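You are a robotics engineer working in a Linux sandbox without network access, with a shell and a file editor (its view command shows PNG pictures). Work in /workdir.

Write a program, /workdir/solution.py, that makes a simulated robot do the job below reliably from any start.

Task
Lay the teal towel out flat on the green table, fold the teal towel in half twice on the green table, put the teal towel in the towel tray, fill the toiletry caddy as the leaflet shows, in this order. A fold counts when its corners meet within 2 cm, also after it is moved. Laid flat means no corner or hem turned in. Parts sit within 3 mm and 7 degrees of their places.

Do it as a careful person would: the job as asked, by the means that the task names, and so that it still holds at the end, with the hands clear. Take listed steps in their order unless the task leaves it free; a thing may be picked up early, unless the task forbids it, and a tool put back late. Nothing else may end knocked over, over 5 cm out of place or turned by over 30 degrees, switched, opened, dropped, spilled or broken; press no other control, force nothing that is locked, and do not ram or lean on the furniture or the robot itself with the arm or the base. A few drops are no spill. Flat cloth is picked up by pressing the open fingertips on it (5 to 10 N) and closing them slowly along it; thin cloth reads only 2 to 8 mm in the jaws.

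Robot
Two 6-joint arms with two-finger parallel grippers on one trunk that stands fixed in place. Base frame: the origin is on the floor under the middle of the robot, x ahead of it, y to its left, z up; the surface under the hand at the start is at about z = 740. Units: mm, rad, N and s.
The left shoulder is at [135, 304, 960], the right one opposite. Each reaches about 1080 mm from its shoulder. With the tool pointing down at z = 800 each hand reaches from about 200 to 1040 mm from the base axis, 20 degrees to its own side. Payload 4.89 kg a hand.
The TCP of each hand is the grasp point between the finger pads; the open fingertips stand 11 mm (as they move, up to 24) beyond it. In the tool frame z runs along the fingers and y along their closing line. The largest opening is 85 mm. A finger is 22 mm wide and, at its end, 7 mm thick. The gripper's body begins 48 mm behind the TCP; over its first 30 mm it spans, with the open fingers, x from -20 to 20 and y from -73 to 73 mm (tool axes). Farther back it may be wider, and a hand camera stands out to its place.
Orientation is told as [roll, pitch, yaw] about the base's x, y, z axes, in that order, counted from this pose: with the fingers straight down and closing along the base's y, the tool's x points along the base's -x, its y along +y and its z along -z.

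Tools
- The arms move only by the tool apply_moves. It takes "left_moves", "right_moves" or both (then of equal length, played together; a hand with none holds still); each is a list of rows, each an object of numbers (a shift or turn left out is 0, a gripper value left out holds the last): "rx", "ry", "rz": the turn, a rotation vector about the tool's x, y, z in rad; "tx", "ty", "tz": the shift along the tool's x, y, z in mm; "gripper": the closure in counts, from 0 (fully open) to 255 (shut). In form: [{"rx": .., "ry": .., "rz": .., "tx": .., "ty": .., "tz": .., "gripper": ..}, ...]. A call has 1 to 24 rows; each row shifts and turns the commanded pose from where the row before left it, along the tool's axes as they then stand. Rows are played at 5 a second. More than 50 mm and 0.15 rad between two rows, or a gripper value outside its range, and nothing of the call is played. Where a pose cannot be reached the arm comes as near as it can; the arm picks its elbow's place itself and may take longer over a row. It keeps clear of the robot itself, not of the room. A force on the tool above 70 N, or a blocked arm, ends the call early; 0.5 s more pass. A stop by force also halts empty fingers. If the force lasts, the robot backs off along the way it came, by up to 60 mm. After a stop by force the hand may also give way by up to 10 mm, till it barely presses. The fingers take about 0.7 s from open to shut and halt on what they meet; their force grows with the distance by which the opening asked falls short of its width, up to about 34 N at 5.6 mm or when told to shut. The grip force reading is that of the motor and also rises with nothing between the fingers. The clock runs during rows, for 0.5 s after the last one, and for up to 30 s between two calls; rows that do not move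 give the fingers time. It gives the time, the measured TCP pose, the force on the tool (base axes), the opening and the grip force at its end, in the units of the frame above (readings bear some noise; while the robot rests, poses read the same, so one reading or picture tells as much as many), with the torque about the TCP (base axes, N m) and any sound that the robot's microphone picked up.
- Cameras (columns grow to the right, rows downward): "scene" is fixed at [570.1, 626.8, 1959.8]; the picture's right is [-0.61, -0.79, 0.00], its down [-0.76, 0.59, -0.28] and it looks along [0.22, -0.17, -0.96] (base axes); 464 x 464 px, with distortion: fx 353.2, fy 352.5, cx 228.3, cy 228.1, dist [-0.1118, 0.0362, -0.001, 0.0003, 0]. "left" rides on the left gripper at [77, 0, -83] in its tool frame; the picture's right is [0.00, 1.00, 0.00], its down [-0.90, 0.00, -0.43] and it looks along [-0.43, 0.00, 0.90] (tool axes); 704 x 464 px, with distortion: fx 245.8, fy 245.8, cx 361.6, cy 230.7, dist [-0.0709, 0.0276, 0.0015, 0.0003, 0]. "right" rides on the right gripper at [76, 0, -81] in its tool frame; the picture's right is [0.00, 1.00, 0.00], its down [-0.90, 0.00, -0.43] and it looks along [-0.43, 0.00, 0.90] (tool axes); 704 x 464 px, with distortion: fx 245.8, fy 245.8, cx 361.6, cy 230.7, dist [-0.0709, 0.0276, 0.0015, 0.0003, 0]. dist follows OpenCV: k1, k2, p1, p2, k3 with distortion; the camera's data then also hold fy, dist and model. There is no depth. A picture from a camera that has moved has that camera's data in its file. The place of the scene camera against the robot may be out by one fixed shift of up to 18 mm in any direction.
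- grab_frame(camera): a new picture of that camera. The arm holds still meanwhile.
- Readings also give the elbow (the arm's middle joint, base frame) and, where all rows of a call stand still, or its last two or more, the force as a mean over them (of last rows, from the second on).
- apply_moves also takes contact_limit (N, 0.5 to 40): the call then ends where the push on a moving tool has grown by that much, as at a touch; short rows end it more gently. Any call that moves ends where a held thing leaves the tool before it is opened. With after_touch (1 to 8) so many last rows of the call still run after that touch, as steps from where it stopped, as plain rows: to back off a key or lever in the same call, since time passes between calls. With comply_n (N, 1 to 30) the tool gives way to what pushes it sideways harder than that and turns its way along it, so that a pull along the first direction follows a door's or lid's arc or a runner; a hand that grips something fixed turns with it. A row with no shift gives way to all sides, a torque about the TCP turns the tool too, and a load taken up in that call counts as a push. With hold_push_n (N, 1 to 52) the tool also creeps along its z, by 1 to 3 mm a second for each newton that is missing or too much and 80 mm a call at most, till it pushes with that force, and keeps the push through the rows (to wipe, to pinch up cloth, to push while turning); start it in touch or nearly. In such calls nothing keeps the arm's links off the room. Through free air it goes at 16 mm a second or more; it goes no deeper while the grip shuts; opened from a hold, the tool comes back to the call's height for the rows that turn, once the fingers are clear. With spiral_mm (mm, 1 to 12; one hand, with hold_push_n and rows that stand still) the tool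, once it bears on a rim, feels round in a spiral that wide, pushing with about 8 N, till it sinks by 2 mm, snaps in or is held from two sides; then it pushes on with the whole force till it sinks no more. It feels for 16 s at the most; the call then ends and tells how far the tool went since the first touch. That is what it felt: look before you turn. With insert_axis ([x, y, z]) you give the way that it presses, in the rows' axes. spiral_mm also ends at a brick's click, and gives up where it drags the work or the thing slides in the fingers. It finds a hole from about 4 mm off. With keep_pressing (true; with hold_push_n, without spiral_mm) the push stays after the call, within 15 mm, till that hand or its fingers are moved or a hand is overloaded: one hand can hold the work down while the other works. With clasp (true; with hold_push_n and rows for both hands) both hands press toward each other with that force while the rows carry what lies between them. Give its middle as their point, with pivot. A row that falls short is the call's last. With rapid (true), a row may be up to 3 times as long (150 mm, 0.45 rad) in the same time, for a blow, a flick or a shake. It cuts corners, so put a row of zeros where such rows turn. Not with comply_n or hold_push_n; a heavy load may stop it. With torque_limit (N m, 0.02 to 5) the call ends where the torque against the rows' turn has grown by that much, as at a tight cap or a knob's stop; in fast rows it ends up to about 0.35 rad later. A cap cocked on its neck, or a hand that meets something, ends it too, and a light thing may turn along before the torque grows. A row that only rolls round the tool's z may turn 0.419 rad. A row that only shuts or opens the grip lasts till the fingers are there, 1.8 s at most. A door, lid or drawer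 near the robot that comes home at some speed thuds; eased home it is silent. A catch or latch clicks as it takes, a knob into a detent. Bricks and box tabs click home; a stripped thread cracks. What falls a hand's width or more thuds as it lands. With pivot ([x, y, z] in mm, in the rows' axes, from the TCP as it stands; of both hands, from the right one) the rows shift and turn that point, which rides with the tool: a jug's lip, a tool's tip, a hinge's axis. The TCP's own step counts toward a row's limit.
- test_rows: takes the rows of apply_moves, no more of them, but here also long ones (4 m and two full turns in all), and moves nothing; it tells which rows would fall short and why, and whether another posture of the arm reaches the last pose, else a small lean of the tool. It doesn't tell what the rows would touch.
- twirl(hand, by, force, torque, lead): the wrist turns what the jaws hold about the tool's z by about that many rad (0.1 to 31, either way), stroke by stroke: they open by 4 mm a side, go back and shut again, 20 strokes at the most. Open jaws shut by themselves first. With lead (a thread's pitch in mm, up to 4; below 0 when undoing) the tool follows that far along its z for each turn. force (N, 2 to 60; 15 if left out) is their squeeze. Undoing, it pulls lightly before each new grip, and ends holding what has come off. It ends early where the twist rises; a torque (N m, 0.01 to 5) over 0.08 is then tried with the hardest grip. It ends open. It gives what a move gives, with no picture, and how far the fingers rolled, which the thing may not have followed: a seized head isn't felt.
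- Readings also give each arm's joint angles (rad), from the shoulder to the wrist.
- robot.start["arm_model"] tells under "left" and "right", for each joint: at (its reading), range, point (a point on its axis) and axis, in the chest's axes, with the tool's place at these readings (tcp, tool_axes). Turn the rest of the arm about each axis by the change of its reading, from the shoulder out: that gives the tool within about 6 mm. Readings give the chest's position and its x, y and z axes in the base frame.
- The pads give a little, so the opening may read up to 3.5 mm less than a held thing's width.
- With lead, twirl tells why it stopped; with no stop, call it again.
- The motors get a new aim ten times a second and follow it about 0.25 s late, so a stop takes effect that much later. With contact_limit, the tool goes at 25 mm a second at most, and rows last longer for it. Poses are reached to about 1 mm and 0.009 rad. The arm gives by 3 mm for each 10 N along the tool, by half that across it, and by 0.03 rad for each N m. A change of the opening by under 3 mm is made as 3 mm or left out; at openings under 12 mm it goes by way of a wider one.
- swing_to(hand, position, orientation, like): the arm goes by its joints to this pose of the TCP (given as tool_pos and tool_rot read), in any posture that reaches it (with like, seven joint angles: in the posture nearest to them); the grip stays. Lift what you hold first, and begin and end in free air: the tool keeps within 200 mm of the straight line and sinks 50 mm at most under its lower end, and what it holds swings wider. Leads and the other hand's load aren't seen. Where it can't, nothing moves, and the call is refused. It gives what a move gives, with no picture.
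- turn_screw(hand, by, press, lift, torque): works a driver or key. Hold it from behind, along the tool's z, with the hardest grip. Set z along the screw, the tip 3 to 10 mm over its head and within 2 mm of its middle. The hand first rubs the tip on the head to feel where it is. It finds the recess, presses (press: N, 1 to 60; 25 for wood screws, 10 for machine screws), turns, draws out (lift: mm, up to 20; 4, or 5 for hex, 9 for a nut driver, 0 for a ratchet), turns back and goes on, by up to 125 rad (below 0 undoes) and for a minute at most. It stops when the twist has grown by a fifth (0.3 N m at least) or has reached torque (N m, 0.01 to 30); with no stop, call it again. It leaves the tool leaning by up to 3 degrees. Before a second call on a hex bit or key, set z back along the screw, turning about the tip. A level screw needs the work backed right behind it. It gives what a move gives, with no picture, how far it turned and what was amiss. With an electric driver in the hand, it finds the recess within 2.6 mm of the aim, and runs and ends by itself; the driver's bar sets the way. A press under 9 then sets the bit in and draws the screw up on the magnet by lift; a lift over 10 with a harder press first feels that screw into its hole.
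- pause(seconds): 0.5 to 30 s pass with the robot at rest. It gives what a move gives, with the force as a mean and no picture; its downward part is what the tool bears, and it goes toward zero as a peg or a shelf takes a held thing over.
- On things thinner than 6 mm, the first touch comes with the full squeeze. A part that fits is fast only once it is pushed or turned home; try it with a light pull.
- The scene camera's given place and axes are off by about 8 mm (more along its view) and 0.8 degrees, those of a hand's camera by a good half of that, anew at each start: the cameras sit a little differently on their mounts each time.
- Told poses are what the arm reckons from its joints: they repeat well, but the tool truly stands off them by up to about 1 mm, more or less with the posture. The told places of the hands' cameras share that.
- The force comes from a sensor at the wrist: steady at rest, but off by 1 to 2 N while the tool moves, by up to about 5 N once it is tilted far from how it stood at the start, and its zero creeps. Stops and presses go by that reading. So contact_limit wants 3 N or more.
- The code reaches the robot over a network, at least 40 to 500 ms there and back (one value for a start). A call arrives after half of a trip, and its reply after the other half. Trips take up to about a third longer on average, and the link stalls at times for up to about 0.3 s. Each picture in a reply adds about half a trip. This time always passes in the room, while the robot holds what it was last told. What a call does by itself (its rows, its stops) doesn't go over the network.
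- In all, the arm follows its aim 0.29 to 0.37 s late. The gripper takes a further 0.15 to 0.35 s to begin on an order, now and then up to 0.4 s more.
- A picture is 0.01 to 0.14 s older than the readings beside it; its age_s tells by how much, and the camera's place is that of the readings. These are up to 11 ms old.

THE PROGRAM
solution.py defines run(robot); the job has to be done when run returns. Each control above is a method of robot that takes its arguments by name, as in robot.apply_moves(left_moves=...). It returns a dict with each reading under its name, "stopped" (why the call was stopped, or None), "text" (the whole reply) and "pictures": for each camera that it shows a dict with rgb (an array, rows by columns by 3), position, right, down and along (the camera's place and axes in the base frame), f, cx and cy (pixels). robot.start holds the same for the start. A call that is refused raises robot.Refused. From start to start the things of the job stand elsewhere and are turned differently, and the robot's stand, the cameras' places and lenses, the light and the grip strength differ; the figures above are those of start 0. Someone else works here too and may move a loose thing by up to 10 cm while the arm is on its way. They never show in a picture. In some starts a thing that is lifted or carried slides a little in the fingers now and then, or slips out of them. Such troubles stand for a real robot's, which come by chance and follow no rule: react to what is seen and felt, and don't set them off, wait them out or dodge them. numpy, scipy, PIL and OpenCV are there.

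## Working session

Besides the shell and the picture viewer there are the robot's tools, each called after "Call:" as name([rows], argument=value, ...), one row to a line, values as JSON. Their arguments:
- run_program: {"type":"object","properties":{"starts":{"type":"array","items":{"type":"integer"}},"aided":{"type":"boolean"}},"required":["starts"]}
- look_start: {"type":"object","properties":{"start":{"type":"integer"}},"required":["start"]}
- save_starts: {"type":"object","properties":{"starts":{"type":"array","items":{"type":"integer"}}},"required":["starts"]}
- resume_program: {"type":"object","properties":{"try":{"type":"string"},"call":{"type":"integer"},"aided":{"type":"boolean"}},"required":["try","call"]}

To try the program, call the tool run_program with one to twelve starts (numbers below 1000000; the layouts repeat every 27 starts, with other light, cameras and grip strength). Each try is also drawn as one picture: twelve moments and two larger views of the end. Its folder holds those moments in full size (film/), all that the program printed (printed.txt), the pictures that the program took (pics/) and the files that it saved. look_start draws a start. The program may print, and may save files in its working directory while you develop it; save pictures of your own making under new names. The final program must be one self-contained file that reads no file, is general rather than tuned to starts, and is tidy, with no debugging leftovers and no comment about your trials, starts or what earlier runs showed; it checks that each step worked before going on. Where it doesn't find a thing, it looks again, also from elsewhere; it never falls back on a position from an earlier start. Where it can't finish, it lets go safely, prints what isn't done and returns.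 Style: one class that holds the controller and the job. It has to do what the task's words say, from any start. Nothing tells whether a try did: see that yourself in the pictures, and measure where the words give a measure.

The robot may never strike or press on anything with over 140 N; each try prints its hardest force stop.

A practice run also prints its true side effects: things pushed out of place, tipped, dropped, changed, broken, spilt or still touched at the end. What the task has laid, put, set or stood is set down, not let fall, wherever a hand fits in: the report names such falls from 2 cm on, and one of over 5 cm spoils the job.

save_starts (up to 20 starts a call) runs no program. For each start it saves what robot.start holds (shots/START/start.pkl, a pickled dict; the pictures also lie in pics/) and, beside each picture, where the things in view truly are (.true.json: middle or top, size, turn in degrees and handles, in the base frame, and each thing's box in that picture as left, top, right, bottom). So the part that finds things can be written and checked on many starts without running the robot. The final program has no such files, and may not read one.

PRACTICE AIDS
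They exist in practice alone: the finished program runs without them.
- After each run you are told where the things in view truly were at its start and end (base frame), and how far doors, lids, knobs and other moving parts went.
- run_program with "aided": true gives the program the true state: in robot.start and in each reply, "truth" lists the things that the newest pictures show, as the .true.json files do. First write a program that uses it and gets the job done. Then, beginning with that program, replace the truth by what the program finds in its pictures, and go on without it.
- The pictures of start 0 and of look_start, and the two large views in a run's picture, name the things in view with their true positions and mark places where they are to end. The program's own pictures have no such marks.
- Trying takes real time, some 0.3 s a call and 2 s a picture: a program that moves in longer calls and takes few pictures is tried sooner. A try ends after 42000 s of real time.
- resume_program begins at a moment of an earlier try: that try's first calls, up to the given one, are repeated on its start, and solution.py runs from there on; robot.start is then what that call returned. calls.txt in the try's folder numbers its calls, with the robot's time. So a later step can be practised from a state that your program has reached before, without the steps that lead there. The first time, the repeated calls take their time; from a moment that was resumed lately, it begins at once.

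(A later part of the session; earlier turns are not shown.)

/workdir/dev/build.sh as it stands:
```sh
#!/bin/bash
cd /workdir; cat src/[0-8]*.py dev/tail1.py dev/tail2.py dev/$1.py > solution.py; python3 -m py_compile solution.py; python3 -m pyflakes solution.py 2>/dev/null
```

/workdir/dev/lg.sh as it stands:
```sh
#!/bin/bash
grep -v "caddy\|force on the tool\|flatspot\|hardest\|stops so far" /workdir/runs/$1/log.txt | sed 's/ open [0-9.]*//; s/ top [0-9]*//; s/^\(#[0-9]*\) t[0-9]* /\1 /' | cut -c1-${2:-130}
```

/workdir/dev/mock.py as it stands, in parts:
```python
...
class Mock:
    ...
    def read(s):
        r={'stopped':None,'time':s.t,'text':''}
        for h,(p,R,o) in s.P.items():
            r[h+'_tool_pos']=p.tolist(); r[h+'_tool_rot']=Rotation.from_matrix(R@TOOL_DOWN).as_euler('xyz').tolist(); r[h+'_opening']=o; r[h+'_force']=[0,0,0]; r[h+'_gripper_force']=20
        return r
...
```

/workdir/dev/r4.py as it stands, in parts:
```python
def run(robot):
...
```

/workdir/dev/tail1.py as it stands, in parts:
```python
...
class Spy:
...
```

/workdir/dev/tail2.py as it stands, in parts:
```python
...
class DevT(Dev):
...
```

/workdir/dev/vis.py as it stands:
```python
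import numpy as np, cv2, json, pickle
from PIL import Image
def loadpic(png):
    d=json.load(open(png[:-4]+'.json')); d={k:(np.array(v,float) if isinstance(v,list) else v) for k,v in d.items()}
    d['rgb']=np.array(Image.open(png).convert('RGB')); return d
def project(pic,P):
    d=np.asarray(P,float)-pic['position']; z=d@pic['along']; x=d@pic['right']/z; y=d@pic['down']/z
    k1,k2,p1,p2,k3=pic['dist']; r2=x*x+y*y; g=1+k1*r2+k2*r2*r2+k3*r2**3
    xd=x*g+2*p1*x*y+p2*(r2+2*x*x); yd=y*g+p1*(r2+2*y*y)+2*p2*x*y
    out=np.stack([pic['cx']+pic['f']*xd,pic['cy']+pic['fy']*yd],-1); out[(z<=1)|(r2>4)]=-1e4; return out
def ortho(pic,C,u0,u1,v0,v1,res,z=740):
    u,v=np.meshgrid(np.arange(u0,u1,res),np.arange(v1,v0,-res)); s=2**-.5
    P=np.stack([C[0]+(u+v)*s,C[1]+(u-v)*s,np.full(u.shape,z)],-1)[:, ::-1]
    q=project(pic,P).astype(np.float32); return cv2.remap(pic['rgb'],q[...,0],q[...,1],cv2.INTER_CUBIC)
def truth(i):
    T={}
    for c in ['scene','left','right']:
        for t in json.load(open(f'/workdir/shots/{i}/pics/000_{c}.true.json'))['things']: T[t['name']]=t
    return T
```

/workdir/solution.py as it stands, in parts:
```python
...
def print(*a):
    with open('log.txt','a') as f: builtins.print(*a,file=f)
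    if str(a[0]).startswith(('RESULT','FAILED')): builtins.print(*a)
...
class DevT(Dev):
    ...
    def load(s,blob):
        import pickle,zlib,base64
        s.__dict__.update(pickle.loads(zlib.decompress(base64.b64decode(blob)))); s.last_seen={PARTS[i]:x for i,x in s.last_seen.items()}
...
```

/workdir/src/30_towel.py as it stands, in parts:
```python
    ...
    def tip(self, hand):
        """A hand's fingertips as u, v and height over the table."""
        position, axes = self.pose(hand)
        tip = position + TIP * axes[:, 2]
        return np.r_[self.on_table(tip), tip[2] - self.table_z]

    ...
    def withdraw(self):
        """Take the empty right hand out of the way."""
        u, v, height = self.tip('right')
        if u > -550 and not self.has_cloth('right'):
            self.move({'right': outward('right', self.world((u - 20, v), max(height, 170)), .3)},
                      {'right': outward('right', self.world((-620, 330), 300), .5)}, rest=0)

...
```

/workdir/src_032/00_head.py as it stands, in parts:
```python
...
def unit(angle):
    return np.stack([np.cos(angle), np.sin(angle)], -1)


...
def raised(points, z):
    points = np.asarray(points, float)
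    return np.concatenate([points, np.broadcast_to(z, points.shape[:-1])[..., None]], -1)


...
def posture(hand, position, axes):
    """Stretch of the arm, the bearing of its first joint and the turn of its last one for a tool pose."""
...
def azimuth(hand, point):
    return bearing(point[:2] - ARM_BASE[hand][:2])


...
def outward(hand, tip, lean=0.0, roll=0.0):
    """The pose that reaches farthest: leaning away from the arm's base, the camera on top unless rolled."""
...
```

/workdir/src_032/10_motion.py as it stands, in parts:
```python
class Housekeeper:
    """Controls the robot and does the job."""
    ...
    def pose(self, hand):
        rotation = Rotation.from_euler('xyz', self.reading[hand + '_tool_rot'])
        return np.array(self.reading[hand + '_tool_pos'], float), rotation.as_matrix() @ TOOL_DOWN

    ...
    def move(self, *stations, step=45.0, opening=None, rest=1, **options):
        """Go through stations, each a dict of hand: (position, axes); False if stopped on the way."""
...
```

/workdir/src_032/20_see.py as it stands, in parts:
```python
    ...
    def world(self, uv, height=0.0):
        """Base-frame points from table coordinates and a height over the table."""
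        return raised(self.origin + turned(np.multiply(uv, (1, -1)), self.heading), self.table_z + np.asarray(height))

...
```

View /workdir/runs/032_start26/film.png

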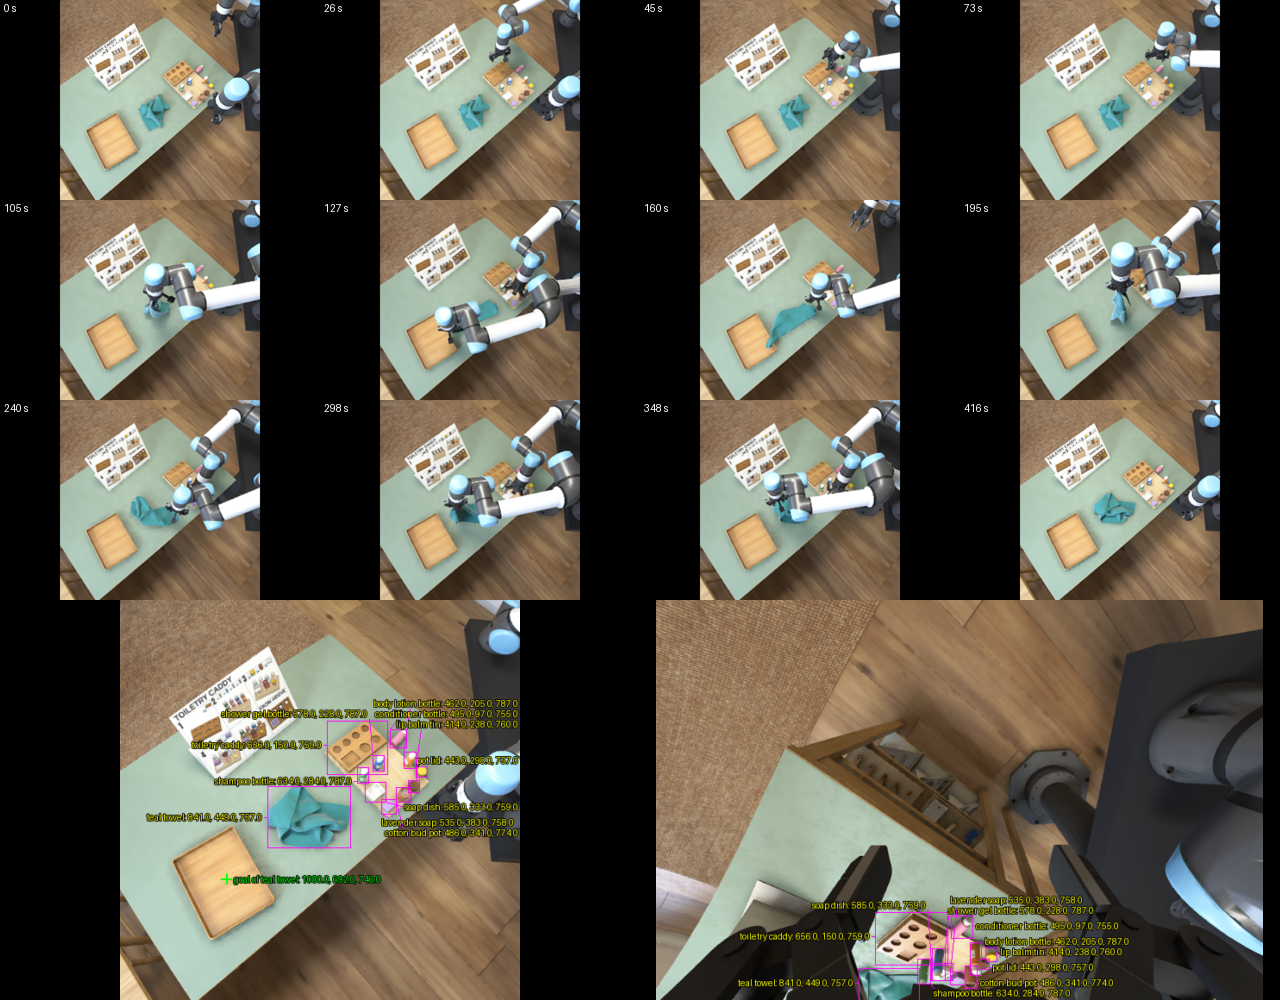

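```bash
cd /workdir; ls runs/032_start26/pics | head -50; cat runs/032_start26/printed.txt | head -30; cat dev/mock.py
```

```text
000_left.json
000_left.png
000_right.json
000_right.png
000_scene.json
000_scene.png
003_scene.json
003_scene.png
005_right.json
005_right.png
008_right.json
008_right.png
010_right.json
010_right.png
013_right.json
013_right.png
015_right.json
015_right.png
018_right.json
018_right.png
022_left.json
022_left.png
025_left.json
025_left.png
027_left.json
027_left.png
030_left.json
030_left.png
032_left.json
032_left.png
035_left.json
035_left.png
037_left.json
037_left.png
041_left.json
041_left.png
044_left.json
044_left.png
046_left.json
046_left.png
049_left.json
049_left.png
052_left.json
052_left.png
054_left.json
054_left.png
073_right.json
073_right.png
091_left.json
091_left.png
RESULT variant 2
FAILED the towel does not lie folded in its tray
import sys,os; sys.path.insert(0,'/workdir'); sys.path.insert(0,'/workdir/dev'); os.chdir('/tmp')
import solution as S
from solution import *
import builtins; print=builtins.print
from vis import truth
import inspect as I
class Mock:
    Refused=Exception
    def __init__(s):
        s.P={'left':[np.array([450.,510,1090]),TOOL_DOWN.copy(),85],'right':[np.array([440.,-420,1070]),attitude(1.5),85]}; s.t=0; s.start=s.read(); s.seen=set()
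    def read(s):
        r={'stopped':None,'time':s.t,'text':''}
        for h,(p,R,o) in s.P.items():
            r[h+'_tool_pos']=p.tolist(); r[h+'_tool_rot']=Rotation.from_matrix(R@TOOL_DOWN).as_euler('xyz').tolist(); r[h+'_opening']=o; r[h+'_force']=[0,0,0]; r[h+'_gripper_force']=20
        return r
    def apply_moves(s,**k):
        for h in HANDS:
            for row in k.get(h+'_moves',[]):
                p,R,o=s.P[h]; t=np.array([row.get(a,0) for a in('tx','ty','tz')]); r=np.array([row.get(a,0) for a in('rx','ry','rz')])
                assert norm(t)<=50*(3 if k.get('rapid') else 1) and norm(r)<=.15,(t,r)
                p=p+R@t; R=R@Rotation.from_rotvec(r).as_matrix()
                if k.get('contact_limit') and p[2]+24*R[2,2]<742 and abs(R[2,2])>.7: p=p+(0,0,742-p[2]-24*R[2,2])
                if 'gripper' in row: assert 0<=row['gripper']<=255; o=max(85-row['gripper']/3,8)
                s.P[h]=[p,R,o]; st,_,w=posture(h,p,R)
                if st>817 or abs(w)>2.97 or st<170:
                    f=[(x.function,x.lineno) for x in I.stack() if x.filename.endswith('solution.py') and x.function not in('call','play','move','carry','go','shift')][:2]
                    if (h,str(f)) not in s.seen: s.seen.add((h,str(f))); print('   reach',h,int(st),round(w,2),f,K.on_table(p).round(),int(p[2]-740))
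        s.t+=.2*max(len(v) for a,v in k.items() if a.endswith('moves'))+.8
        return s.read()
def rect(u,v,a,b): return trace(outside(MAP-(u+a/2,v+b/2),(a,b))<0)
for i in map(int,sys.argv[1:]):
    T=truth(i); K=k=Housekeeper(Mock()); k.heading=PI/4; k.origin=np.array(T['green table']['top'][:2])-421*unit(-PI/4)
    def box(t,size): return outside(turned(k.world(MAP)[...,:2]-t.get('top',t.get('centre'))[:2],-math.radians(t['yaw'])),size)<0
    taken=box(T['towel tray inside'],(240,300))|box(T['toiletries board'],(220,345))|box(T['toiletry caddy'],(200,122))|(MAP[...,1]>550)
    k.clearance=MAP_PITCH*(ndimage.distance_transform_edt(~taken)-ndimage.distance_transform_edt(taken)); c=T['toiletry caddy']; k.caddy=np.r_[c['centre'][:2],769,math.radians(c['yaw'])]
    k.last_seen={p:(np.r_[T[n]['centre'][:2],T[n]['foot_top_z'][1],math.radians(T[n]['yaw'])],False) for p,n in zip(PARTS,NAMES.values())}
    k.look=lambda c='left':None
    fs=k.flat_spot(); fo=k.fold_spot(); print(i,'flat',fs*[1,1,57.3],'fold',fo*[1,1,57.3])
    k.look=lambda c='left',load=None:{'position':k.pose(c)[0]+k.pose(c)[1]@(77,0,-83),'tint':None}
    S.share=lambda v,c,p:(norm(p[...,:2]-p[0,len(p[0])//2,:2])<15).astype(float)
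    k.variant=i%6; real_trace=S.trace
    def fake_trace(m):
        if I.stack()[1].function!='lay_tail': return real_trace(m)
        return Shape(None,[Corner(np.array([k.lane_edge(100)+20,105.]),unit(.6),3)],1)
    S.trace=fake_trace
    for h in ('right','left'):
        c=T['toiletry caddy']; k.look_at(k.world((-330,270)),330,PI/2,hand=h)
        for turn,lean in ((2.5,0),(.5,0),(.5,.5),(-1.3,.5),(-1.7,0)): k.look_at(np.r_[c['centre'][:2],769],210,turn,lean,h)
        k.park(h)
    def near(views,point,within,layers=1):
        if within==100: s=rect(point[0],point[1],200,100); return k.rectangle(s)[0],s
        if within==30: s=rect(point[0],point[1]-203,295,203); return k.rectangle(s)[1],s
        s=rect(point[0]-200,point[1],200,100); return k.rectangle(s)[2],s
    k.corner_near=near
    t=T['towel tray inside']; k.find_tray=lambda:np.r_[k.overview(np.array((300,210)),380) and k.on_table(np.array(t['top'])),math.radians(wrap(45-t['yaw'],180))]
    def srect(sp,a,b): return trace(outside(turned(MAP-placed(sp,(a/2,b/2)),-sp[2]),(a,b))<0)
    k.overview(np.array((-20,230)))
    print('   grips',''.join('-' if g is None else 'B' if abs(posture('right',*g)[2])<1.5 else 't' for g in [k.corner_grip('right',Corner(np.array([u,v]),unit(a),3),PI/4) for u,v,a in [(u,v,a) for u in(-195,-170,-145,-120) for v in (60,105,150) for a in(.2,.7)]])); k.open_out(rect(-80,125,200,150),0); k.withdraw(); k.overview(np.array((-20,230)))
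    s=srect(fs,295,410); e=k.free_end(s); k.spread(k.take_end(*e)); k.withdraw(); k.overview(np.array((-20,230)))
    print('   lane',k.lane_edge(100),k.lane_edge(215),'room',k.room(s.line).min().round(),k.room(srect(fo,295,205).line).min().round()); assert k.is_flat(s)
    b=k.fold_across(e); k.withdraw(); k.overview(b,330)
    b=k.fold_along(srect(fo,295,205)); k.withdraw(); k.overview(b,260)
    k.overview(k.put_in_tray(rect(b[0]-102,b[1]-74,205,147)),300)
    k.pinch({'left':outward('left',k.world((0,200)))}); k.go(*outward('left',k.world((-80,200),640))); k.put_down()
    c=T['toiletry caddy']; k.caddy=np.r_[c['centre'][:2],769,math.radians(c['yaw'])]; k.holds=lambda w:True
    k.park('right'); k.circle(k.world((-480,150))[:2],4)
    for a in np.arange(0,6.28,.8):
        k.last_seen[PARTS[0]]=0; k.stand_up(PARTS[0],np.r_[k.world((-485,45),15),a],[])
    print('   time',int(k.robot.t)); S.trace=real_trace
```

```bash
cd /workdir; grep -c "^    #" runs/032_start*/log.txt; grep "^    #" runs/032_start26/log.txt | head; grep -n "def withdraw" -A8 runs/032_start26/solution.py; python3 - <<'E'
import json,glob
for f in sorted(glob.glob('/workdir/runs/032_start26/pics/*right.json'))[-6:]:
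    d=json.load(open(f)); print(f[-16:],{k:d[k] for k in d if k in('position','along','right')})
print(d.keys())
E
```

```text
runs/032_start0/log.txt:0
runs/032_start1/log.txt:1
runs/032_start12/log.txt:0
runs/032_start13/log.txt:0
runs/032_start15/log.txt:0
runs/032_start16/log.txt:0
runs/032_start18/log.txt:0
runs/032_start20/log.txt:1
runs/032_start22/log.txt:0
runs/032_start26/log.txt:0
runs/032_start7/log.txt:0
runs/032_start9/log.txt:2
698:    def withdraw(self):
699-        """Take the empty right hand out of the way."""
700-        u, v, height = self.tip('right')
701-        if u > -550 and not self.has_cloth('right'):
702-            self.move({'right': outward('right', self.world((u - 20, v), max(height, 170)), .3)},
703-                      {'right': outward('right', self.world((-620, 330), 300), .5)}, rest=0)
704-
705-    def carry(self, *stations, **options):
706-        if not self.move(*stations, **options) or not all(map(self.has_cloth, stations[0])):
s/018_right.json {'position': [639.8, 188.3, 984.4], 'right': [0.9097, 0.4153, 0.0001], 'along': [0.1797, -0.3933, -0.9017]}
s/073_right.json {'position': [590.3, 425.5, 1021.5], 'right': [0.9059, -0.423, 0.0196], 'along': [0.0163, -0.0114, -0.9998]}
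s/107_right.json {'position': [592.7, 424.7, 1021.9], 'right': [0.8835, -0.4683, -0.0016], 'along': [0.0, 0.0033, -1.0]}
s/116_right.json {'position': [595.2, 432.8, 1020.0], 'right': [0.8876, -0.4607, -0.0022], 'along': [0.0016, 0.008, -1.0]}
s/162_right.json {'position': [593.3, 422.7, 1023.7], 'right': [0.8834, -0.4687, 0.0012], 'along': [0.0036, 0.0041, -1.0]}
s/171_right.json {'position': [594.0, 428.2, 1021.6], 'right': [0.8835, -0.4685, 0.0013], 'along': [0.0034, 0.0036, -1.0]}
dict_keys(['position', 'right', 'down', 'along', 'f', 'cx', 'cy', 'fy', 'dist', 'model', 'age_s'])
```

```bash
cd /workdir; cat > /tmp/t1.py <<'E'
import sys,pickle,zlib; sys.path.insert(0,'/workdir'); sys.argv=sys.argv[:1]
exec(open('/workdir/dev/mock.py').read())
k=Housekeeper(Mock()); K=k
st=pickle.loads(zlib.decompress(open('/workdir/runs/032_start26/state.bin','rb').read())); k.__dict__.update(st)
print(k.origin,k.heading)
k.move({'right': outward('right', k.world((-233,90), 150), .45)}, opening=85)
print(k.tip('right'),posture('right',*k.pose('right')),k.pose('right'))
old=k.robot.apply_moves
def am(**kw):
    print('call',{a:len(v) for a,v in kw.items()})
    for r in kw['right_moves']:
        x=old(right_moves=[r]); k.reading=x; print(k.tip('right').round(),np.round(posture('right',*k.pose('right')),2))
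    return x
k.robot.apply_moves=am
k.withdraw()
E
python3 /tmp/t1.py; for s in 0 7 13; do echo == $s; dev/lg.sh 032_start$s 150 | grep -v "^      area" | head -70; done
```

```text
[675.1 629.3] 0.7792632389313141
[-233.   90.  150.] (762.5821575635923, 0.8443790176567237, -2.9168960442402923) (array([567.8, 392.3, 911.7]), array([[ 0.4,  0.9,  0.2],
       [ 0.8, -0.5,  0.4],
       [ 0.4,  0. , -0.9]]))
call {'right_moves': 13}
[-243.   90.  160.] [772.7   0.8  -2.9]
[-253.   90.  170.] [784.3   0.9  -2.9]
[-286.  112.  182.] [745.6   0.8  -2.9]
[-320.  134.  194.] [707.6   0.8  -2.9]
[-353.  155.  205.] [670.3   0.8  -2.9]
[-386.  177.  217.] [633.8   0.8  -2.9]
[-420.  199.  229.] [598.1   0.7  -2.9]
[-453.  221.  241.] [563.6   0.7  -2.9]
[-486.  243.  253.] [530.4   0.7  -2.9]
[-520.  265.  264.] [498.7   0.6  -2.9]
[-553.  286.  276.] [468.8   0.6  -2.8]
[-587.  308.  288.] [441.    0.5  -2.8]
[-620.  330.  300.] [415.9   0.4  -2.8]
== 0
RESULT variant 0
#15 cal right [ 656.4  150.1  769.3 -134.8] [ -0.3  -1.4 -12.8   0.4  -0.4   0.2] 0.96
#28 cal left [ 656.6  149.6  769.  -134.6] [-5.4 -3.  -8.7 -0.1 -0.2  0.5] 0.98
#38 table [-10.2 420.8] 45.17 z 740.0
#38 parts 9
#42 SEE (69,301,3) (-66,242,2) (-128,278,9) (110,129,6)
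#46 pinch l(97,139,3) o5.3 | x54 l0.00
#50  carry l(-201,79,589) | (-157,11,333) (-161,121,94) (-183,142,206) (-203,79,589)
#52  carry l(202,178,170) | (169,164,3) (-93,103,2) (-126,215,16) (201,178,169)
#55 tail (-162,139) f6 in -7 d 415
#59 pinch r(-136,128,11) o6.4 | x-32 l0.55
#62  carry r(-257,124,380) l(138,-19,380) | (58,-12,156) (-302,124,304) (-183,106,240) (137,-21,380)
#63  carry r(-172,361,56) l(223,216,55) | (76,53,3) (-238,323,23) (-136,240,3) (222,214,55)
#65  letgo (72,53,4) (-238,323,23) (-138,242,3) (238,226,12)
#69 NEAR (-116,125) (72,53,4) (-237,323,22) (-138,242,3) (238,226,12)
a corner of the towel is not where it should be
#77  letgo (-107,207,3) (-238,402,3) (-154,431,3) (-154,73,3)
#82 SEE (-107,207,3) (-238,402,3) (-154,431,3) (-154,73,3)
#86 pinch l(-159,92,4) o3.9 | x-41 l0.00
#89  carry l(-201,81,589) | (-210,10,357) (-146,127,106) (-251,112,209) (-194,67,588)
#91  carry l(201,176,170) | (74,138,25) (-145,160,9) (-62,126,38) (208,162,168)
#93 tail (-147,160) f7 in 15 d 395
#96  carry l(224,155,165) OFF(40,247,125) | (78,116,24) (-133,195,9) (-57,136,35) (217,143,164)
#98  letgo (78,117,23) (-133,195,9) (-57,136,35) (232,76,3)
#102 pinch l(-126,163,121) o34.7 | x-28 l0.00
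the fingers met something other than the towel
#112 SEE (78,117,23) (-133,195,9) (-57,136,35) (232,76,3)
#117 pinch l(-120,197,132) o34.7 | x86 l0.00
the fingers met something other than the towel
#126 SEE (78,117,23) (-133,195,9) (-57,136,35) (232,76,3)
#130 pinch l(-115,193,4) o5.5 | x130 l0.00
#133  carry l(-201,79,590) | (-105,100,216) (-201,79,612) (-178,160,360) (-230,37,101)
#135  carry l(203,175,170) | (11,218,3) (201,174,192) (139,293,3) (-143,16,6)
#140  carry l(-200,81,592) | (-150,79,208) (-201,84,614) (-249,4,360) (-102,137,117)
#142  carry l(143,271,205) OFF(22,-110,34) | (-43,87,3) (138,271,226) (-22,228,17) (-221,178,12)
the towel's lowest corner did not come to lie open
#153  letgo (-24,161,5) (-55,409,33) (-122,322,22) (-124,140,9)
#158 SEE (-24,161,5) (-55,409,33) (-122,322,22) (-124,140,9)
#162 pinch l(19,316,192) o35.6 | x-41 l0.00
the fingers met something other than the towel
#172 SEE (-24,161,5) (-55,409,33) (-122,322,22) (-124,140,9)
#177 pinch l(0,323,130) o35.2 | x94 l0.00
the fingers met something other than the towel
#187 SEE (-24,161,5) (-55,409,33) (-122,322,22) (-124,140,9)
#191 pinch l(-126,210,141) o34.7 | x-40 l0.00
the fingers met something other than the towel
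#200 SEE (-24,161,5) (-55,409,33) (-122,322,22) (-124,140,9)
#204 pinch l(-140,205,7) o8.1 | x4 l0.00
#207  carry l(-200,80,591) | (-251,10,351) (-197,68,180) (-130,49,310) (-244,88,537)
#209  carry l(204,175,171) | (51,171,15) (-55,175,3) (97,162,3) (162,184,115)
#211 tail (-54,175) f4 in 37 d 315
#214  carry l(228,146,55) OFF(36,256,15) | (56,172,15) (-48,192,3) (98,152,3) (237,212,44)
#216  letgo (56,172,15) (-48,192,3) (98,152,3) (238,202,54)
#220 pinch l(-40,191,4) o6.4 | x79 l0.00
#223  carry l(-201,81,589) | (-122,84,196) (-203,82,587) (-201,135,350) (-141,74,101)
#225  carry l(145,268,204) OFF(22,-106,33) | (18,115,3) (144,269,202) (16,224,24) (-168,194,35)
#227 tail (-179,156) f5 in 28 d 424
#231 pinch r(-153,160,10) o7.1 | x-179 l0.41
#233  carry r(-257,125,379) l(146,-22,380) | (-184,71,188) (148,-20,378) (33,34,177) (-265,146,367)
#234  carry r(-170,361,56) l(233,213,55) | (-146,169,3) (235,215,53) (64,116,3) (-185,379,44)
#236  letgo (-151,171,3) (232,217,30) (58,119,3) (-184,379,44)
#240 NEAR (-116,125) (-151,171,3) (232,217,30) (58,119,3) (-184,379,44)
      found [-151.5  173.8] f4
#244 pinch l(-142,192,4) o5.3 | x-84 l0.00
#245  carry l(30,140,456) r(-150,140,460) | (50,137,453) (28,166,73) (-149,126,98) (-151,118,443)
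#246  carry r(-142,-71,423) OFF(-15,-35,-2) F10 l(71,-85,424) F9 | (92,-90,422) (66,-27,46) (-144,-48,61) (-142,-95,409)
#248  carry r(-138,217,107) l(74,215,105) | (83,212,101) (38,2,-122) (-245,-32,-73) (-143,195,91)
#249   drape {'lead': -25.6, 'roll': 1.6, 'width': 213.2}
#250  carry r(-139,406,16) F7 l(72,432,12) | (82,430,9) (74,44,3) (-223,72,3) (-140,377,6)
#252  letgo (77,461,8) (73,45,3) (-223,74,3) (-176,484,3)
== 7
RESULT variant 2
#15 cal right [ 651.3  149.4  768.6 -133.2] [-0.7 -2.  -1.5  0.1 -0.7  0.1] 0.97
#28 cal left [ 650.9  149.3  768.4 -133.3] [-0.2 -4.6  1.9  0.1  0.5 -0.1] 0.99
#39 table [  1.6 422.5] 44.83 z 739.4
#39 parts 9
#43 SEE (80,302,3) (-55,244,2) (-117,281,9) (120,130,6)
#47 pinch l(109,140,3) o5.9 | x53 l0.00
#51  carry l(-201,81,590) | (-197,150,348) (-210,67,101) (-161,55,212) (-202,82,594)
#53  carry l(202,175,171) | (131,251,3) (-191,77,3) (-24,174,3) (200,176,175)
#56 tail (-192,78) f3 in 36 d 465
#60 pinch r(-198,91,115) o35.6 | x166 l0.33
the fingers met something other than the towel
#68  letgo (0,408,3) (-53,85,5) (-43,264,3) (-11,445,29)
#73 SEE (0,408,3) (-53,85,5) (-43,264,3) (-11,445,29)
#77 pinch l(-43,91,65) o34.7 | x49 l0.00
the fingers met something other than the towel
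#86 SEE (0,408,3) (-53,85,5) (-43,264,3) (-11,445,29)
#90 pinch l(-183,304,6) o6.7 | x-106 l0.00
#93  carry l(-199,80,590) | (-227,79,221) (-290,12,299) (-234,63,443) (-280,73,388)
#95  carry l(201,176,169) | (-3,207,4) (-22,183,3) (117,187,50) (159,311,3)
#100  carry l(-200,79,592) | (-163,47,222) (-173,122,283) (-166,82,443) (-243,-22,396)
#102  carry l(140,264,209) OFF(15,-108,39) | (105,283,3) (88,332,3) (183,201,83) (159,220,3)
#104 tail (140,190) f7 in 128 d 203
#106  carry l(20,301,90) OFF(1,0,50) | (105,283,3) (88,333,2) (93,213,66) (135,234,21)
#108  letgo (105,283,3) (88,333,2) (92,212,65) (134,235,22)
#112 pinch l(124,203,64) o35.3 | x-3 l0.00
the fingers met something other than the towel
#122 SEE (105,283,3) (88,333,2) (92,212,65) (134,235,22)
#125 pinch l(5,307,109) o35.3 | x10 l0.00
the fingers met something other than the towel
#134 SEE (105,283,3) (88,333,2) (92,212,65) (134,235,22)
#138 pinch l(92,214,15) o7.6 | x-143 l0.00
#141  carry l(-203,78,591) | (-242,32,310) (-245,19,344) (-203,81,591) (-179,31,591)
#143  carry l(197,176,169) | (19,178,3) (53,161,20) (197,179,168) (217,126,163)
#148  carry l(-205,81,590) | (-151,126,308) (-195,86,164) (-128,102,304) (-244,116,588)
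#150  carry l(136,266,208) OFF(15,-109,37) | (79,264,3) (-144,95,14) (106,190,4) (102,307,203)
#152 tail (-145,92) f6 in 37 d 418
#156 pinch r(-125,101,9) o5.3 | x-26 l0.55
#159  carry r(-249,125,381) l(147,-19,380) | (27,55,137) (-252,126,390) (-77,-19,204) (116,-60,376)
#160  carry r(-166,360,55) l(235,214,56) | (28,84,3) (-168,359,64) (-24,123,4) (196,179,52)
#162  letgo (22,84,3) (-169,360,64) (-38,119,5) (243,234,43)
#166 NEAR (-110,125) (22,84,3) (-169,360,64) (-38,119,5) (243,234,43)
      found [-44.4 128.1] f18
#170 pinch l(-40,147,5) o6.4 | x-69 l0.00
#171  carry l(80,142,456) r(-146,140,459) | (-163,139,57) (-153,141,465) (106,134,456) (116,151,65)
#172  carry r(-159,-80,425) OFF(-6,-12,0) l(79,-85,425) | (-157,-69,22) (-166,-74,428) (103,-97,424) (120,-39,38)
#174  carry r(-181,215,104) l(79,215,105) | (-186,9,-139) (-183,215,114) (105,206,104) (100,-14,-138)
#175   drape {'lead': 2.6, 'roll': 0.0, 'width': 261.0}
#176  carry r(-182,434,12) l(78,432,12) | (-196,47,3) (-183,434,21) (104,424,12) (100,48,6)
#178  letgo (-196,47,3) (-190,461,4) (98,465,6) (100,48,6)
#183 SEE (-196,47,3) (-190,461,4) (98,465,6) (100,48,6)
RESULT flat t425
#183   foldspot [-209.   14.    0.]
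#185 NEAR (102,46) (-196,47,3) (-190,461,4) (98,465,6) (100,48,6)
      found [101.9  46.6] f6
#189 pinch r(-178,55,7) o7.3 l(86,55,4) o2.5 | x-19 l0.35 x0 l0.00
#190  carry r(-181,63,275) l(85,66,277) | (-188,65,265) (-203,261,4) (85,281,6) (95,66,286)
#191  carry r(-196,-84,425) l(70,-85,425) | (-201,-83,412) (-220,-61,33) (72,-24,27) (79,-85,435)
#192  carry r(-195,213,104) l(70,215,104) | (-204,214,96) (-213,-8,-144) (80,6,-142) (79,215,115)
#193   drape {'lead': -8.0, 'roll': 0.0, 'width': 266.2}
#194  carry r(-196,221,166) l(70,229,165) | (-206,222,158) (-210,19,4) (85,23,3) (79,228,175)
#195 NEAR (86,14) (-206,222,158) (-210,19,4) (85,23,3) (79,228,175)
      found [84.2 20.6] f4
#195   lower [84.2 20.6  1. ]
#196  carry r(-200,41,23) l(70,46,25) | (-209,43,14) (-210,16,4) (85,23,3) (80,46,34)
#198  letgo (-207,16,9) (-210,16,3) (85,23,3) (85,30,11)
#203 SEE (-207,16,9) (-210,16,3) (85,23,3) (85,30,11)
#203 fold1 True box(207,305) t474 (-207,16,9) (-210,16,3) (85,23,3) (85,30,11)
RESULT fold1 True box(207,305) t474 top-bottom [[4.0, 1.0], [0.0, 7.0]]
#203  preslide (-207,16,9) (-210,16,3) (85,23,3) (85,30,11)
== 13
RESULT variant 4
#15 cal right [ 657.7  149.7  768.9 -134.6] [-5.9  5.7  8.5  0.2 -0.9  0.8] 0.95
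#28 cal left [ 655.2  150.3  768.  -135.1] [ 4.6 -2.8 -1.   0.1  0.  -0.1] 0.97
#39 table [ -9.6 422.6] 44.97 z 739.0
#39 parts 9
#43 SEE (70,302,3) (-66,244,2) (-128,281,9) (110,131,6)
#47 pinch l(98,140,2) o6.7 | x53 l0.00
#51  carry l(-202,78,590) | (-180,117,336) (-240,73,102) (-189,38,217) (-199,71,594)
#53  carry l(203,177,170) | (130,238,3) (-210,145,3) (-5,142,3) (206,170,176)
#56 tail (-209,147) f4 in 33 d 453
#60 pinch r(-188,155,6) o6.4 | x170 l0.26
#63  carry r(-258,126,380) l(173,-31,380) | (51,-2,183) (-276,129,374) (-146,31,157) (175,-31,385)
#64  carry r(-169,360,57) l(258,204,54) | (79,66,9) (-187,358,52) (-110,114,3) (261,204,60)
#66  letgo (79,66,9) (-187,358,51) (-110,114,3) (272,215,9)
#70 NEAR (-116,125) (79,66,9) (-187,358,51) (-110,114,3) (272,215,9)
      found [-110.7  113.6] f3
#74 pinch l(-104,132,3) o6.7 | x-75 l0.00
#75  carry l(76,139,456) r(-148,140,460) | (-125,230,83) (-154,124,461) (88,135,455) (103,159,67)
#76  carry r(-151,-85,425) l(74,-85,424) | (-118,26,52) (-160,-99,425) (85,-91,422) (107,-48,36)
#78  carry r(-164,213,105) l(73,216,106) | (-214,5,-115) (-167,196,104) (86,211,103) (77,-5,-135)
#79   drape {'lead': -5.9, 'roll': 1.6, 'width': 238.0}
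#80  carry r(-164,425,15) F6 l(72,431,12) | (-217,66,8) (-164,409,15) (84,428,11) (80,47,3)
#82  letgo (-222,75,8) (-189,481,3) (88,455,15) (74,47,3)
#87 SEE (-222,75,8) (-189,481,3) (88,455,15) (74,47,3)
#89 NEAR (72,44) (-222,75,8) (-189,481,3) (88,455,15) (74,47,3)
      found [72.9 45.2] f4
RESULT MOVED #91 conditioner bottle [5.0, -7.0, 0.0]
#93 pinch r(-207,81,6) o0.0 l(58,56,3) o2.9 | x-23 l0.24 x-5 l0.00
the fingers did not catch the towel
#102 SEE (-220,64,7) (-192,475,3) (97,445,8) (68,37,4)
RESULT flat t285
#102   foldspot [-218.   14.    0.]
#104 NEAR (66,37) (-220,64,7) (-192,475,3) (97,445,8) (68,37,4)
      found [64.7 37.1] f6
#108 pinch r(-203,71,7) o8.8 l(51,49,3) o6.7 | x-23 l0.26 x-4 l0.00
#109  carry r(-205,80,275) l(51,61,276) | (-209,82,273) (-194,289,3) (89,254,9) (68,59,279)
#110  carry r(-196,-85,424) l(61,-85,425) | (-198,-84,421) (-190,-80,22) (98,-49,39) (78,-88,428)
#111  carry r(-196,215,105) l(62,215,104) | (-200,216,105) (-213,-14,-141) (79,-9,-140) (80,215,108)
#112   drape {'lead': -1.3, 'roll': 0.0, 'width': 257.3}
#113  carry r(-197,227,165) l(61,229,166) | (-201,228,165) (-212,27,10) (81,29,3) (79,228,169)
#114 NEAR (77,14) (-201,229,165) (-212,27,10) (81,29,3) (79,228,169)
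      found [79.3 27.2] f5
#114   lower [79.3 27.2  0.5]
#115  carry r(-194,51,24) l(65,53,24) | (-199,53,23) (-212,27,10) (81,29,3) (83,53,27)
#117  letgo (-206,33,20) (-212,27,10) (81,29,3) (83,29,11)
#122 SEE (-206,33,20) (-212,27,10) (81,29,3) (83,29,11)
#122 fold1 True box(208,303) t339 (-206,33,20) (-212,27,10) (81,29,3) (83,29,11)
RESULT fold1 True box(208,303) t339 top-bottom [[6.0, 6.0], [2.0, -1.0]]
#122  preslide (-206,33,20) (-212,27,10) (81,29,3) (83,29,11)
#128  slid (-208,-20,15) (-213,-23,6) (81,-18,-4) (84,-20,4)
#132 NEAR (-222,179) (-208,-20,15) (-213,-23,6) (81,-18,-4) (84,-20,4)
      found [-213.   183.9] f5
#138 pinch r(-201,151,30) o40.3 | x-98 l0.22
the fingers met something other than the towel
#147 SEE (-211,-21,11) (-214,-23,6) (81,-19,-4) (84,-20,4)
#147 fold1 True box(211,303) t400 (-211,-21,11) (-214,-23,6) (81,-19,-4) (84,-20,4)
RESULT fold1 True box(211,303) t400 top-bottom [[4.0, 2.0], [3.0, -1.0]]
#147  preslide (-211,-21,11) (-214,-23,6) (81,-19,-4) (84,-20,4)
#152  slid (-211,-21,12) (-214,-23,6) (81,-19,-4) (84,-20,4)
#156 NEAR (-215,183) (-211,-21,12) (-214,-23,6) (81,-19,-4) (84,-20,4)
      found [-213.   184.2] f4
#162 pinch r(-203,151,30) o40.3 | x-98 l0.22
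the fingers met something other than the towel
#171 SEE (-210,-22,11) (-214,-23,6) (81,-19,-4) (84,-20,4)
#171 fold1 True box(211,302) t454 (-210,-22,11) (-214,-23,6) (81,-19,-4) (84,-20,4)
RESULT fold1 True box(211,302) t454 top-bottom [[4.0, 1.0], [3.0, -1.0]]
#171  preslide (-210,-22,11) (-214,-23,6) (81,-19,-4) (84,-20,4)
#176  slid (-210,-22,11) (-214,-23,6) (81,-19,-4) (83,-21,4)
#180 NEAR (-214,184) (-210,-22,11) (-214,-23,6) (81,-19,-4) (83,-21,4)
      found [-213.   183.7] f5
```

```bash
cd /workdir; python3 - <<'E'
import base64
blob=base64.b64encode(open('/workdir/runs/032_start26/state.bin','rb').read()).decode()
open('/workdir/dev/r5.py','w').write(f'''def run(robot):
    k=DevT(Spy(robot)); k.load({blob!r})
    P=builtins.print
    P(robot.start['text'][-900:])
    real=k.play
    def play(rows,**o):
        r=robot.test_rows(**{{h+'_moves':rows[h][:24] for h in rows}}); P('TEST',r['text'][:600]); return True
    k.play=play
    k.withdraw()
    p,R=k.pose('right')
    P('straight back'); k.move({{'right':(p-raised(200*unit(azimuth('right',p)),-40),R)}})
    P('up'); k.move({{'right':(p+(0,0,100),R)}})
    P('toward L'); k.move({{'right':(p+k.world((200,0))-k.world((0,0)),R)}},step=10)
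    k.play=real
    k.withdraw(); P(k.reading['text'][:1500])
''')
E
bash dev/build.sh r5
```

```text
(no output)
```

Call:
resume_program(try="032_start26", call=56, aided=true)

```text
start 26: the program ran to its end; ended at 128 s after 5 calls; force stops 0; side effects: gs towel is still touched; picture: runs/033_start26/film.png
truly, at the start (base frame, mm): teal towel middle [816.0, 455.0, 764.0], its own corners [[929.0, 457.0, 743.0], [792.0, 402.0, 742.0], [774.0, 332.0, 749.0], [836.0, 606.0, 746.0]], 26% lying open; green table top [958.0, 315.0, 740.0], turned -135.0 degrees; towel tray inside top [1080.0, 692.0, 746.0], turned -143.0 degrees; toiletry caddy middle [656.0, 150.0, 759.0], turned -135.0 degrees; shampoo bottle middle [634.0, 284.0, 787.0], turned -135.0 degrees; conditioner bottle middle [495.0, 97.0, 755.0], turned -37.0 degrees; shower gel bottle middle [578.0, 228.0, 787.0], turned -135.0 degrees; body lotion bottle middle [462.0, 205.0, 787.0], turned 77.0 degrees; soap dish middle [585.0, 333.0, 759.0], turned -135.0 degrees; lavender soap middle [535.0, 383.0, 758.0], turned -135.0 degrees; cotton bud pot middle [486.0, 341.0, 774.0], turned 41.0 degrees; pot lid middle [443.0, 298.0, 757.0], turned 148.0 degrees; lip balm tin middle [414.0, 238.0, 760.0], turned 131.0 degrees; toiletries board middle [580.0, 226.0, 744.0], turned -135.0 degrees
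truly, at the end (base frame, mm): teal towel middle [825.0, 511.0, 771.0], its own corners [[806.0, 557.0, 743.0], [669.0, 476.0, 743.0], [721.0, 369.0, 751.0], [933.0, 634.0, 911.0]], 32% lying open; green table top [958.0, 315.0, 740.0], turned -135.0 degrees; towel tray inside top [1080.0, 692.0, 746.0], turned -143.0 degrees; toiletry caddy middle [656.0, 150.0, 759.0], turned -135.0 degrees; shampoo bottle middle [634.0, 284.0, 787.0], turned -135.0 degrees; conditioner bottle middle [495.0, 97.0, 755.0], turned -37.0 degrees; shower gel bottle middle [578.0, 228.0, 787.0], turned -135.0 degrees; body lotion bottle middle [462.0, 205.0, 787.0], turned 77.0 degrees; soap dish middle [585.0, 333.0, 759.0], turned -135.0 degrees; lavender soap middle [535.0, 383.0, 758.0], turned -135.0 degrees; cotton bud pot middle [486.0, 341.0, 774.0], turned 41.0 degrees; pot lid middle [443.0, 298.0, 757.0], turned 148.0 degrees; lip balm tin middle [414.0, 238.0, 760.0], turned 131.0 degrees; toiletries board middle [580.0, 226.0, 744.0], turned -135.0 degrees; towel tray middle [1080.0, 692.0, 754.0], turned -143.0 degrees
taken
TEST right hand would fall short: row 1, 2 (row 1: the arm would meet the other arm; short by 13.0 mm and 0.07 rad; another posture of the arm reaches the last pose)
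straight back
TEST every row is in reach
up
TEST right hand would fall short: row 1, 2, 3 (row 1: the arm would meet the other arm; short by 32.0 mm and 0.0 rad; no clear posture reaches the last pose from here)
toward L
TEST every row is in reach
time: 128.0
left_tool_pos: [932.7, 637.2, 934.6]
left_tool_rot: [0.039, 0.002, -1.293]
left_force: [-0.1, 0.0, 0.7]
left_ft_torque: [-0.03, -0.04, 0.0]
left_opening: 5.2
left_gripper_force: 6.3
left_joint angles: [-0.394, 1.166, 0.0, 0.291, 1.496, 1.569, -1.686]
left_elbow: [423.1, 563.0, 1127.9]
right_tool_pos: [577.5, 393.3, 913.3]
right_tool_rot: [0.023, 0.443, -1.997]
right_force: [0.1, -0.6, -0.4]
right_ft_torque: [0.1, 0.0, -0.01]
right_opening: 85.3
right_gripper_force: 0.1
right_joint angles: [0.838, 1.075, 0.0, 0.681, 2.187, 1.461, 2.862]
right_elbow: [305.1, -138.1, 1161.9]
right hand out of reach, approached as far as the arm can: row 1 (row 1: the arm would meet the other arm; short by 13.0 mm and 0.07 rad)
right joints allow a turn about the tool's z of: [0.175, -3.84]
chest position: [0.2, 0.1, 959.9]
chest axes: [[1.0, 0.0, 0.0], [0.0, 1.0, 0.0], [0.0, 0.0, 1.0]]
```

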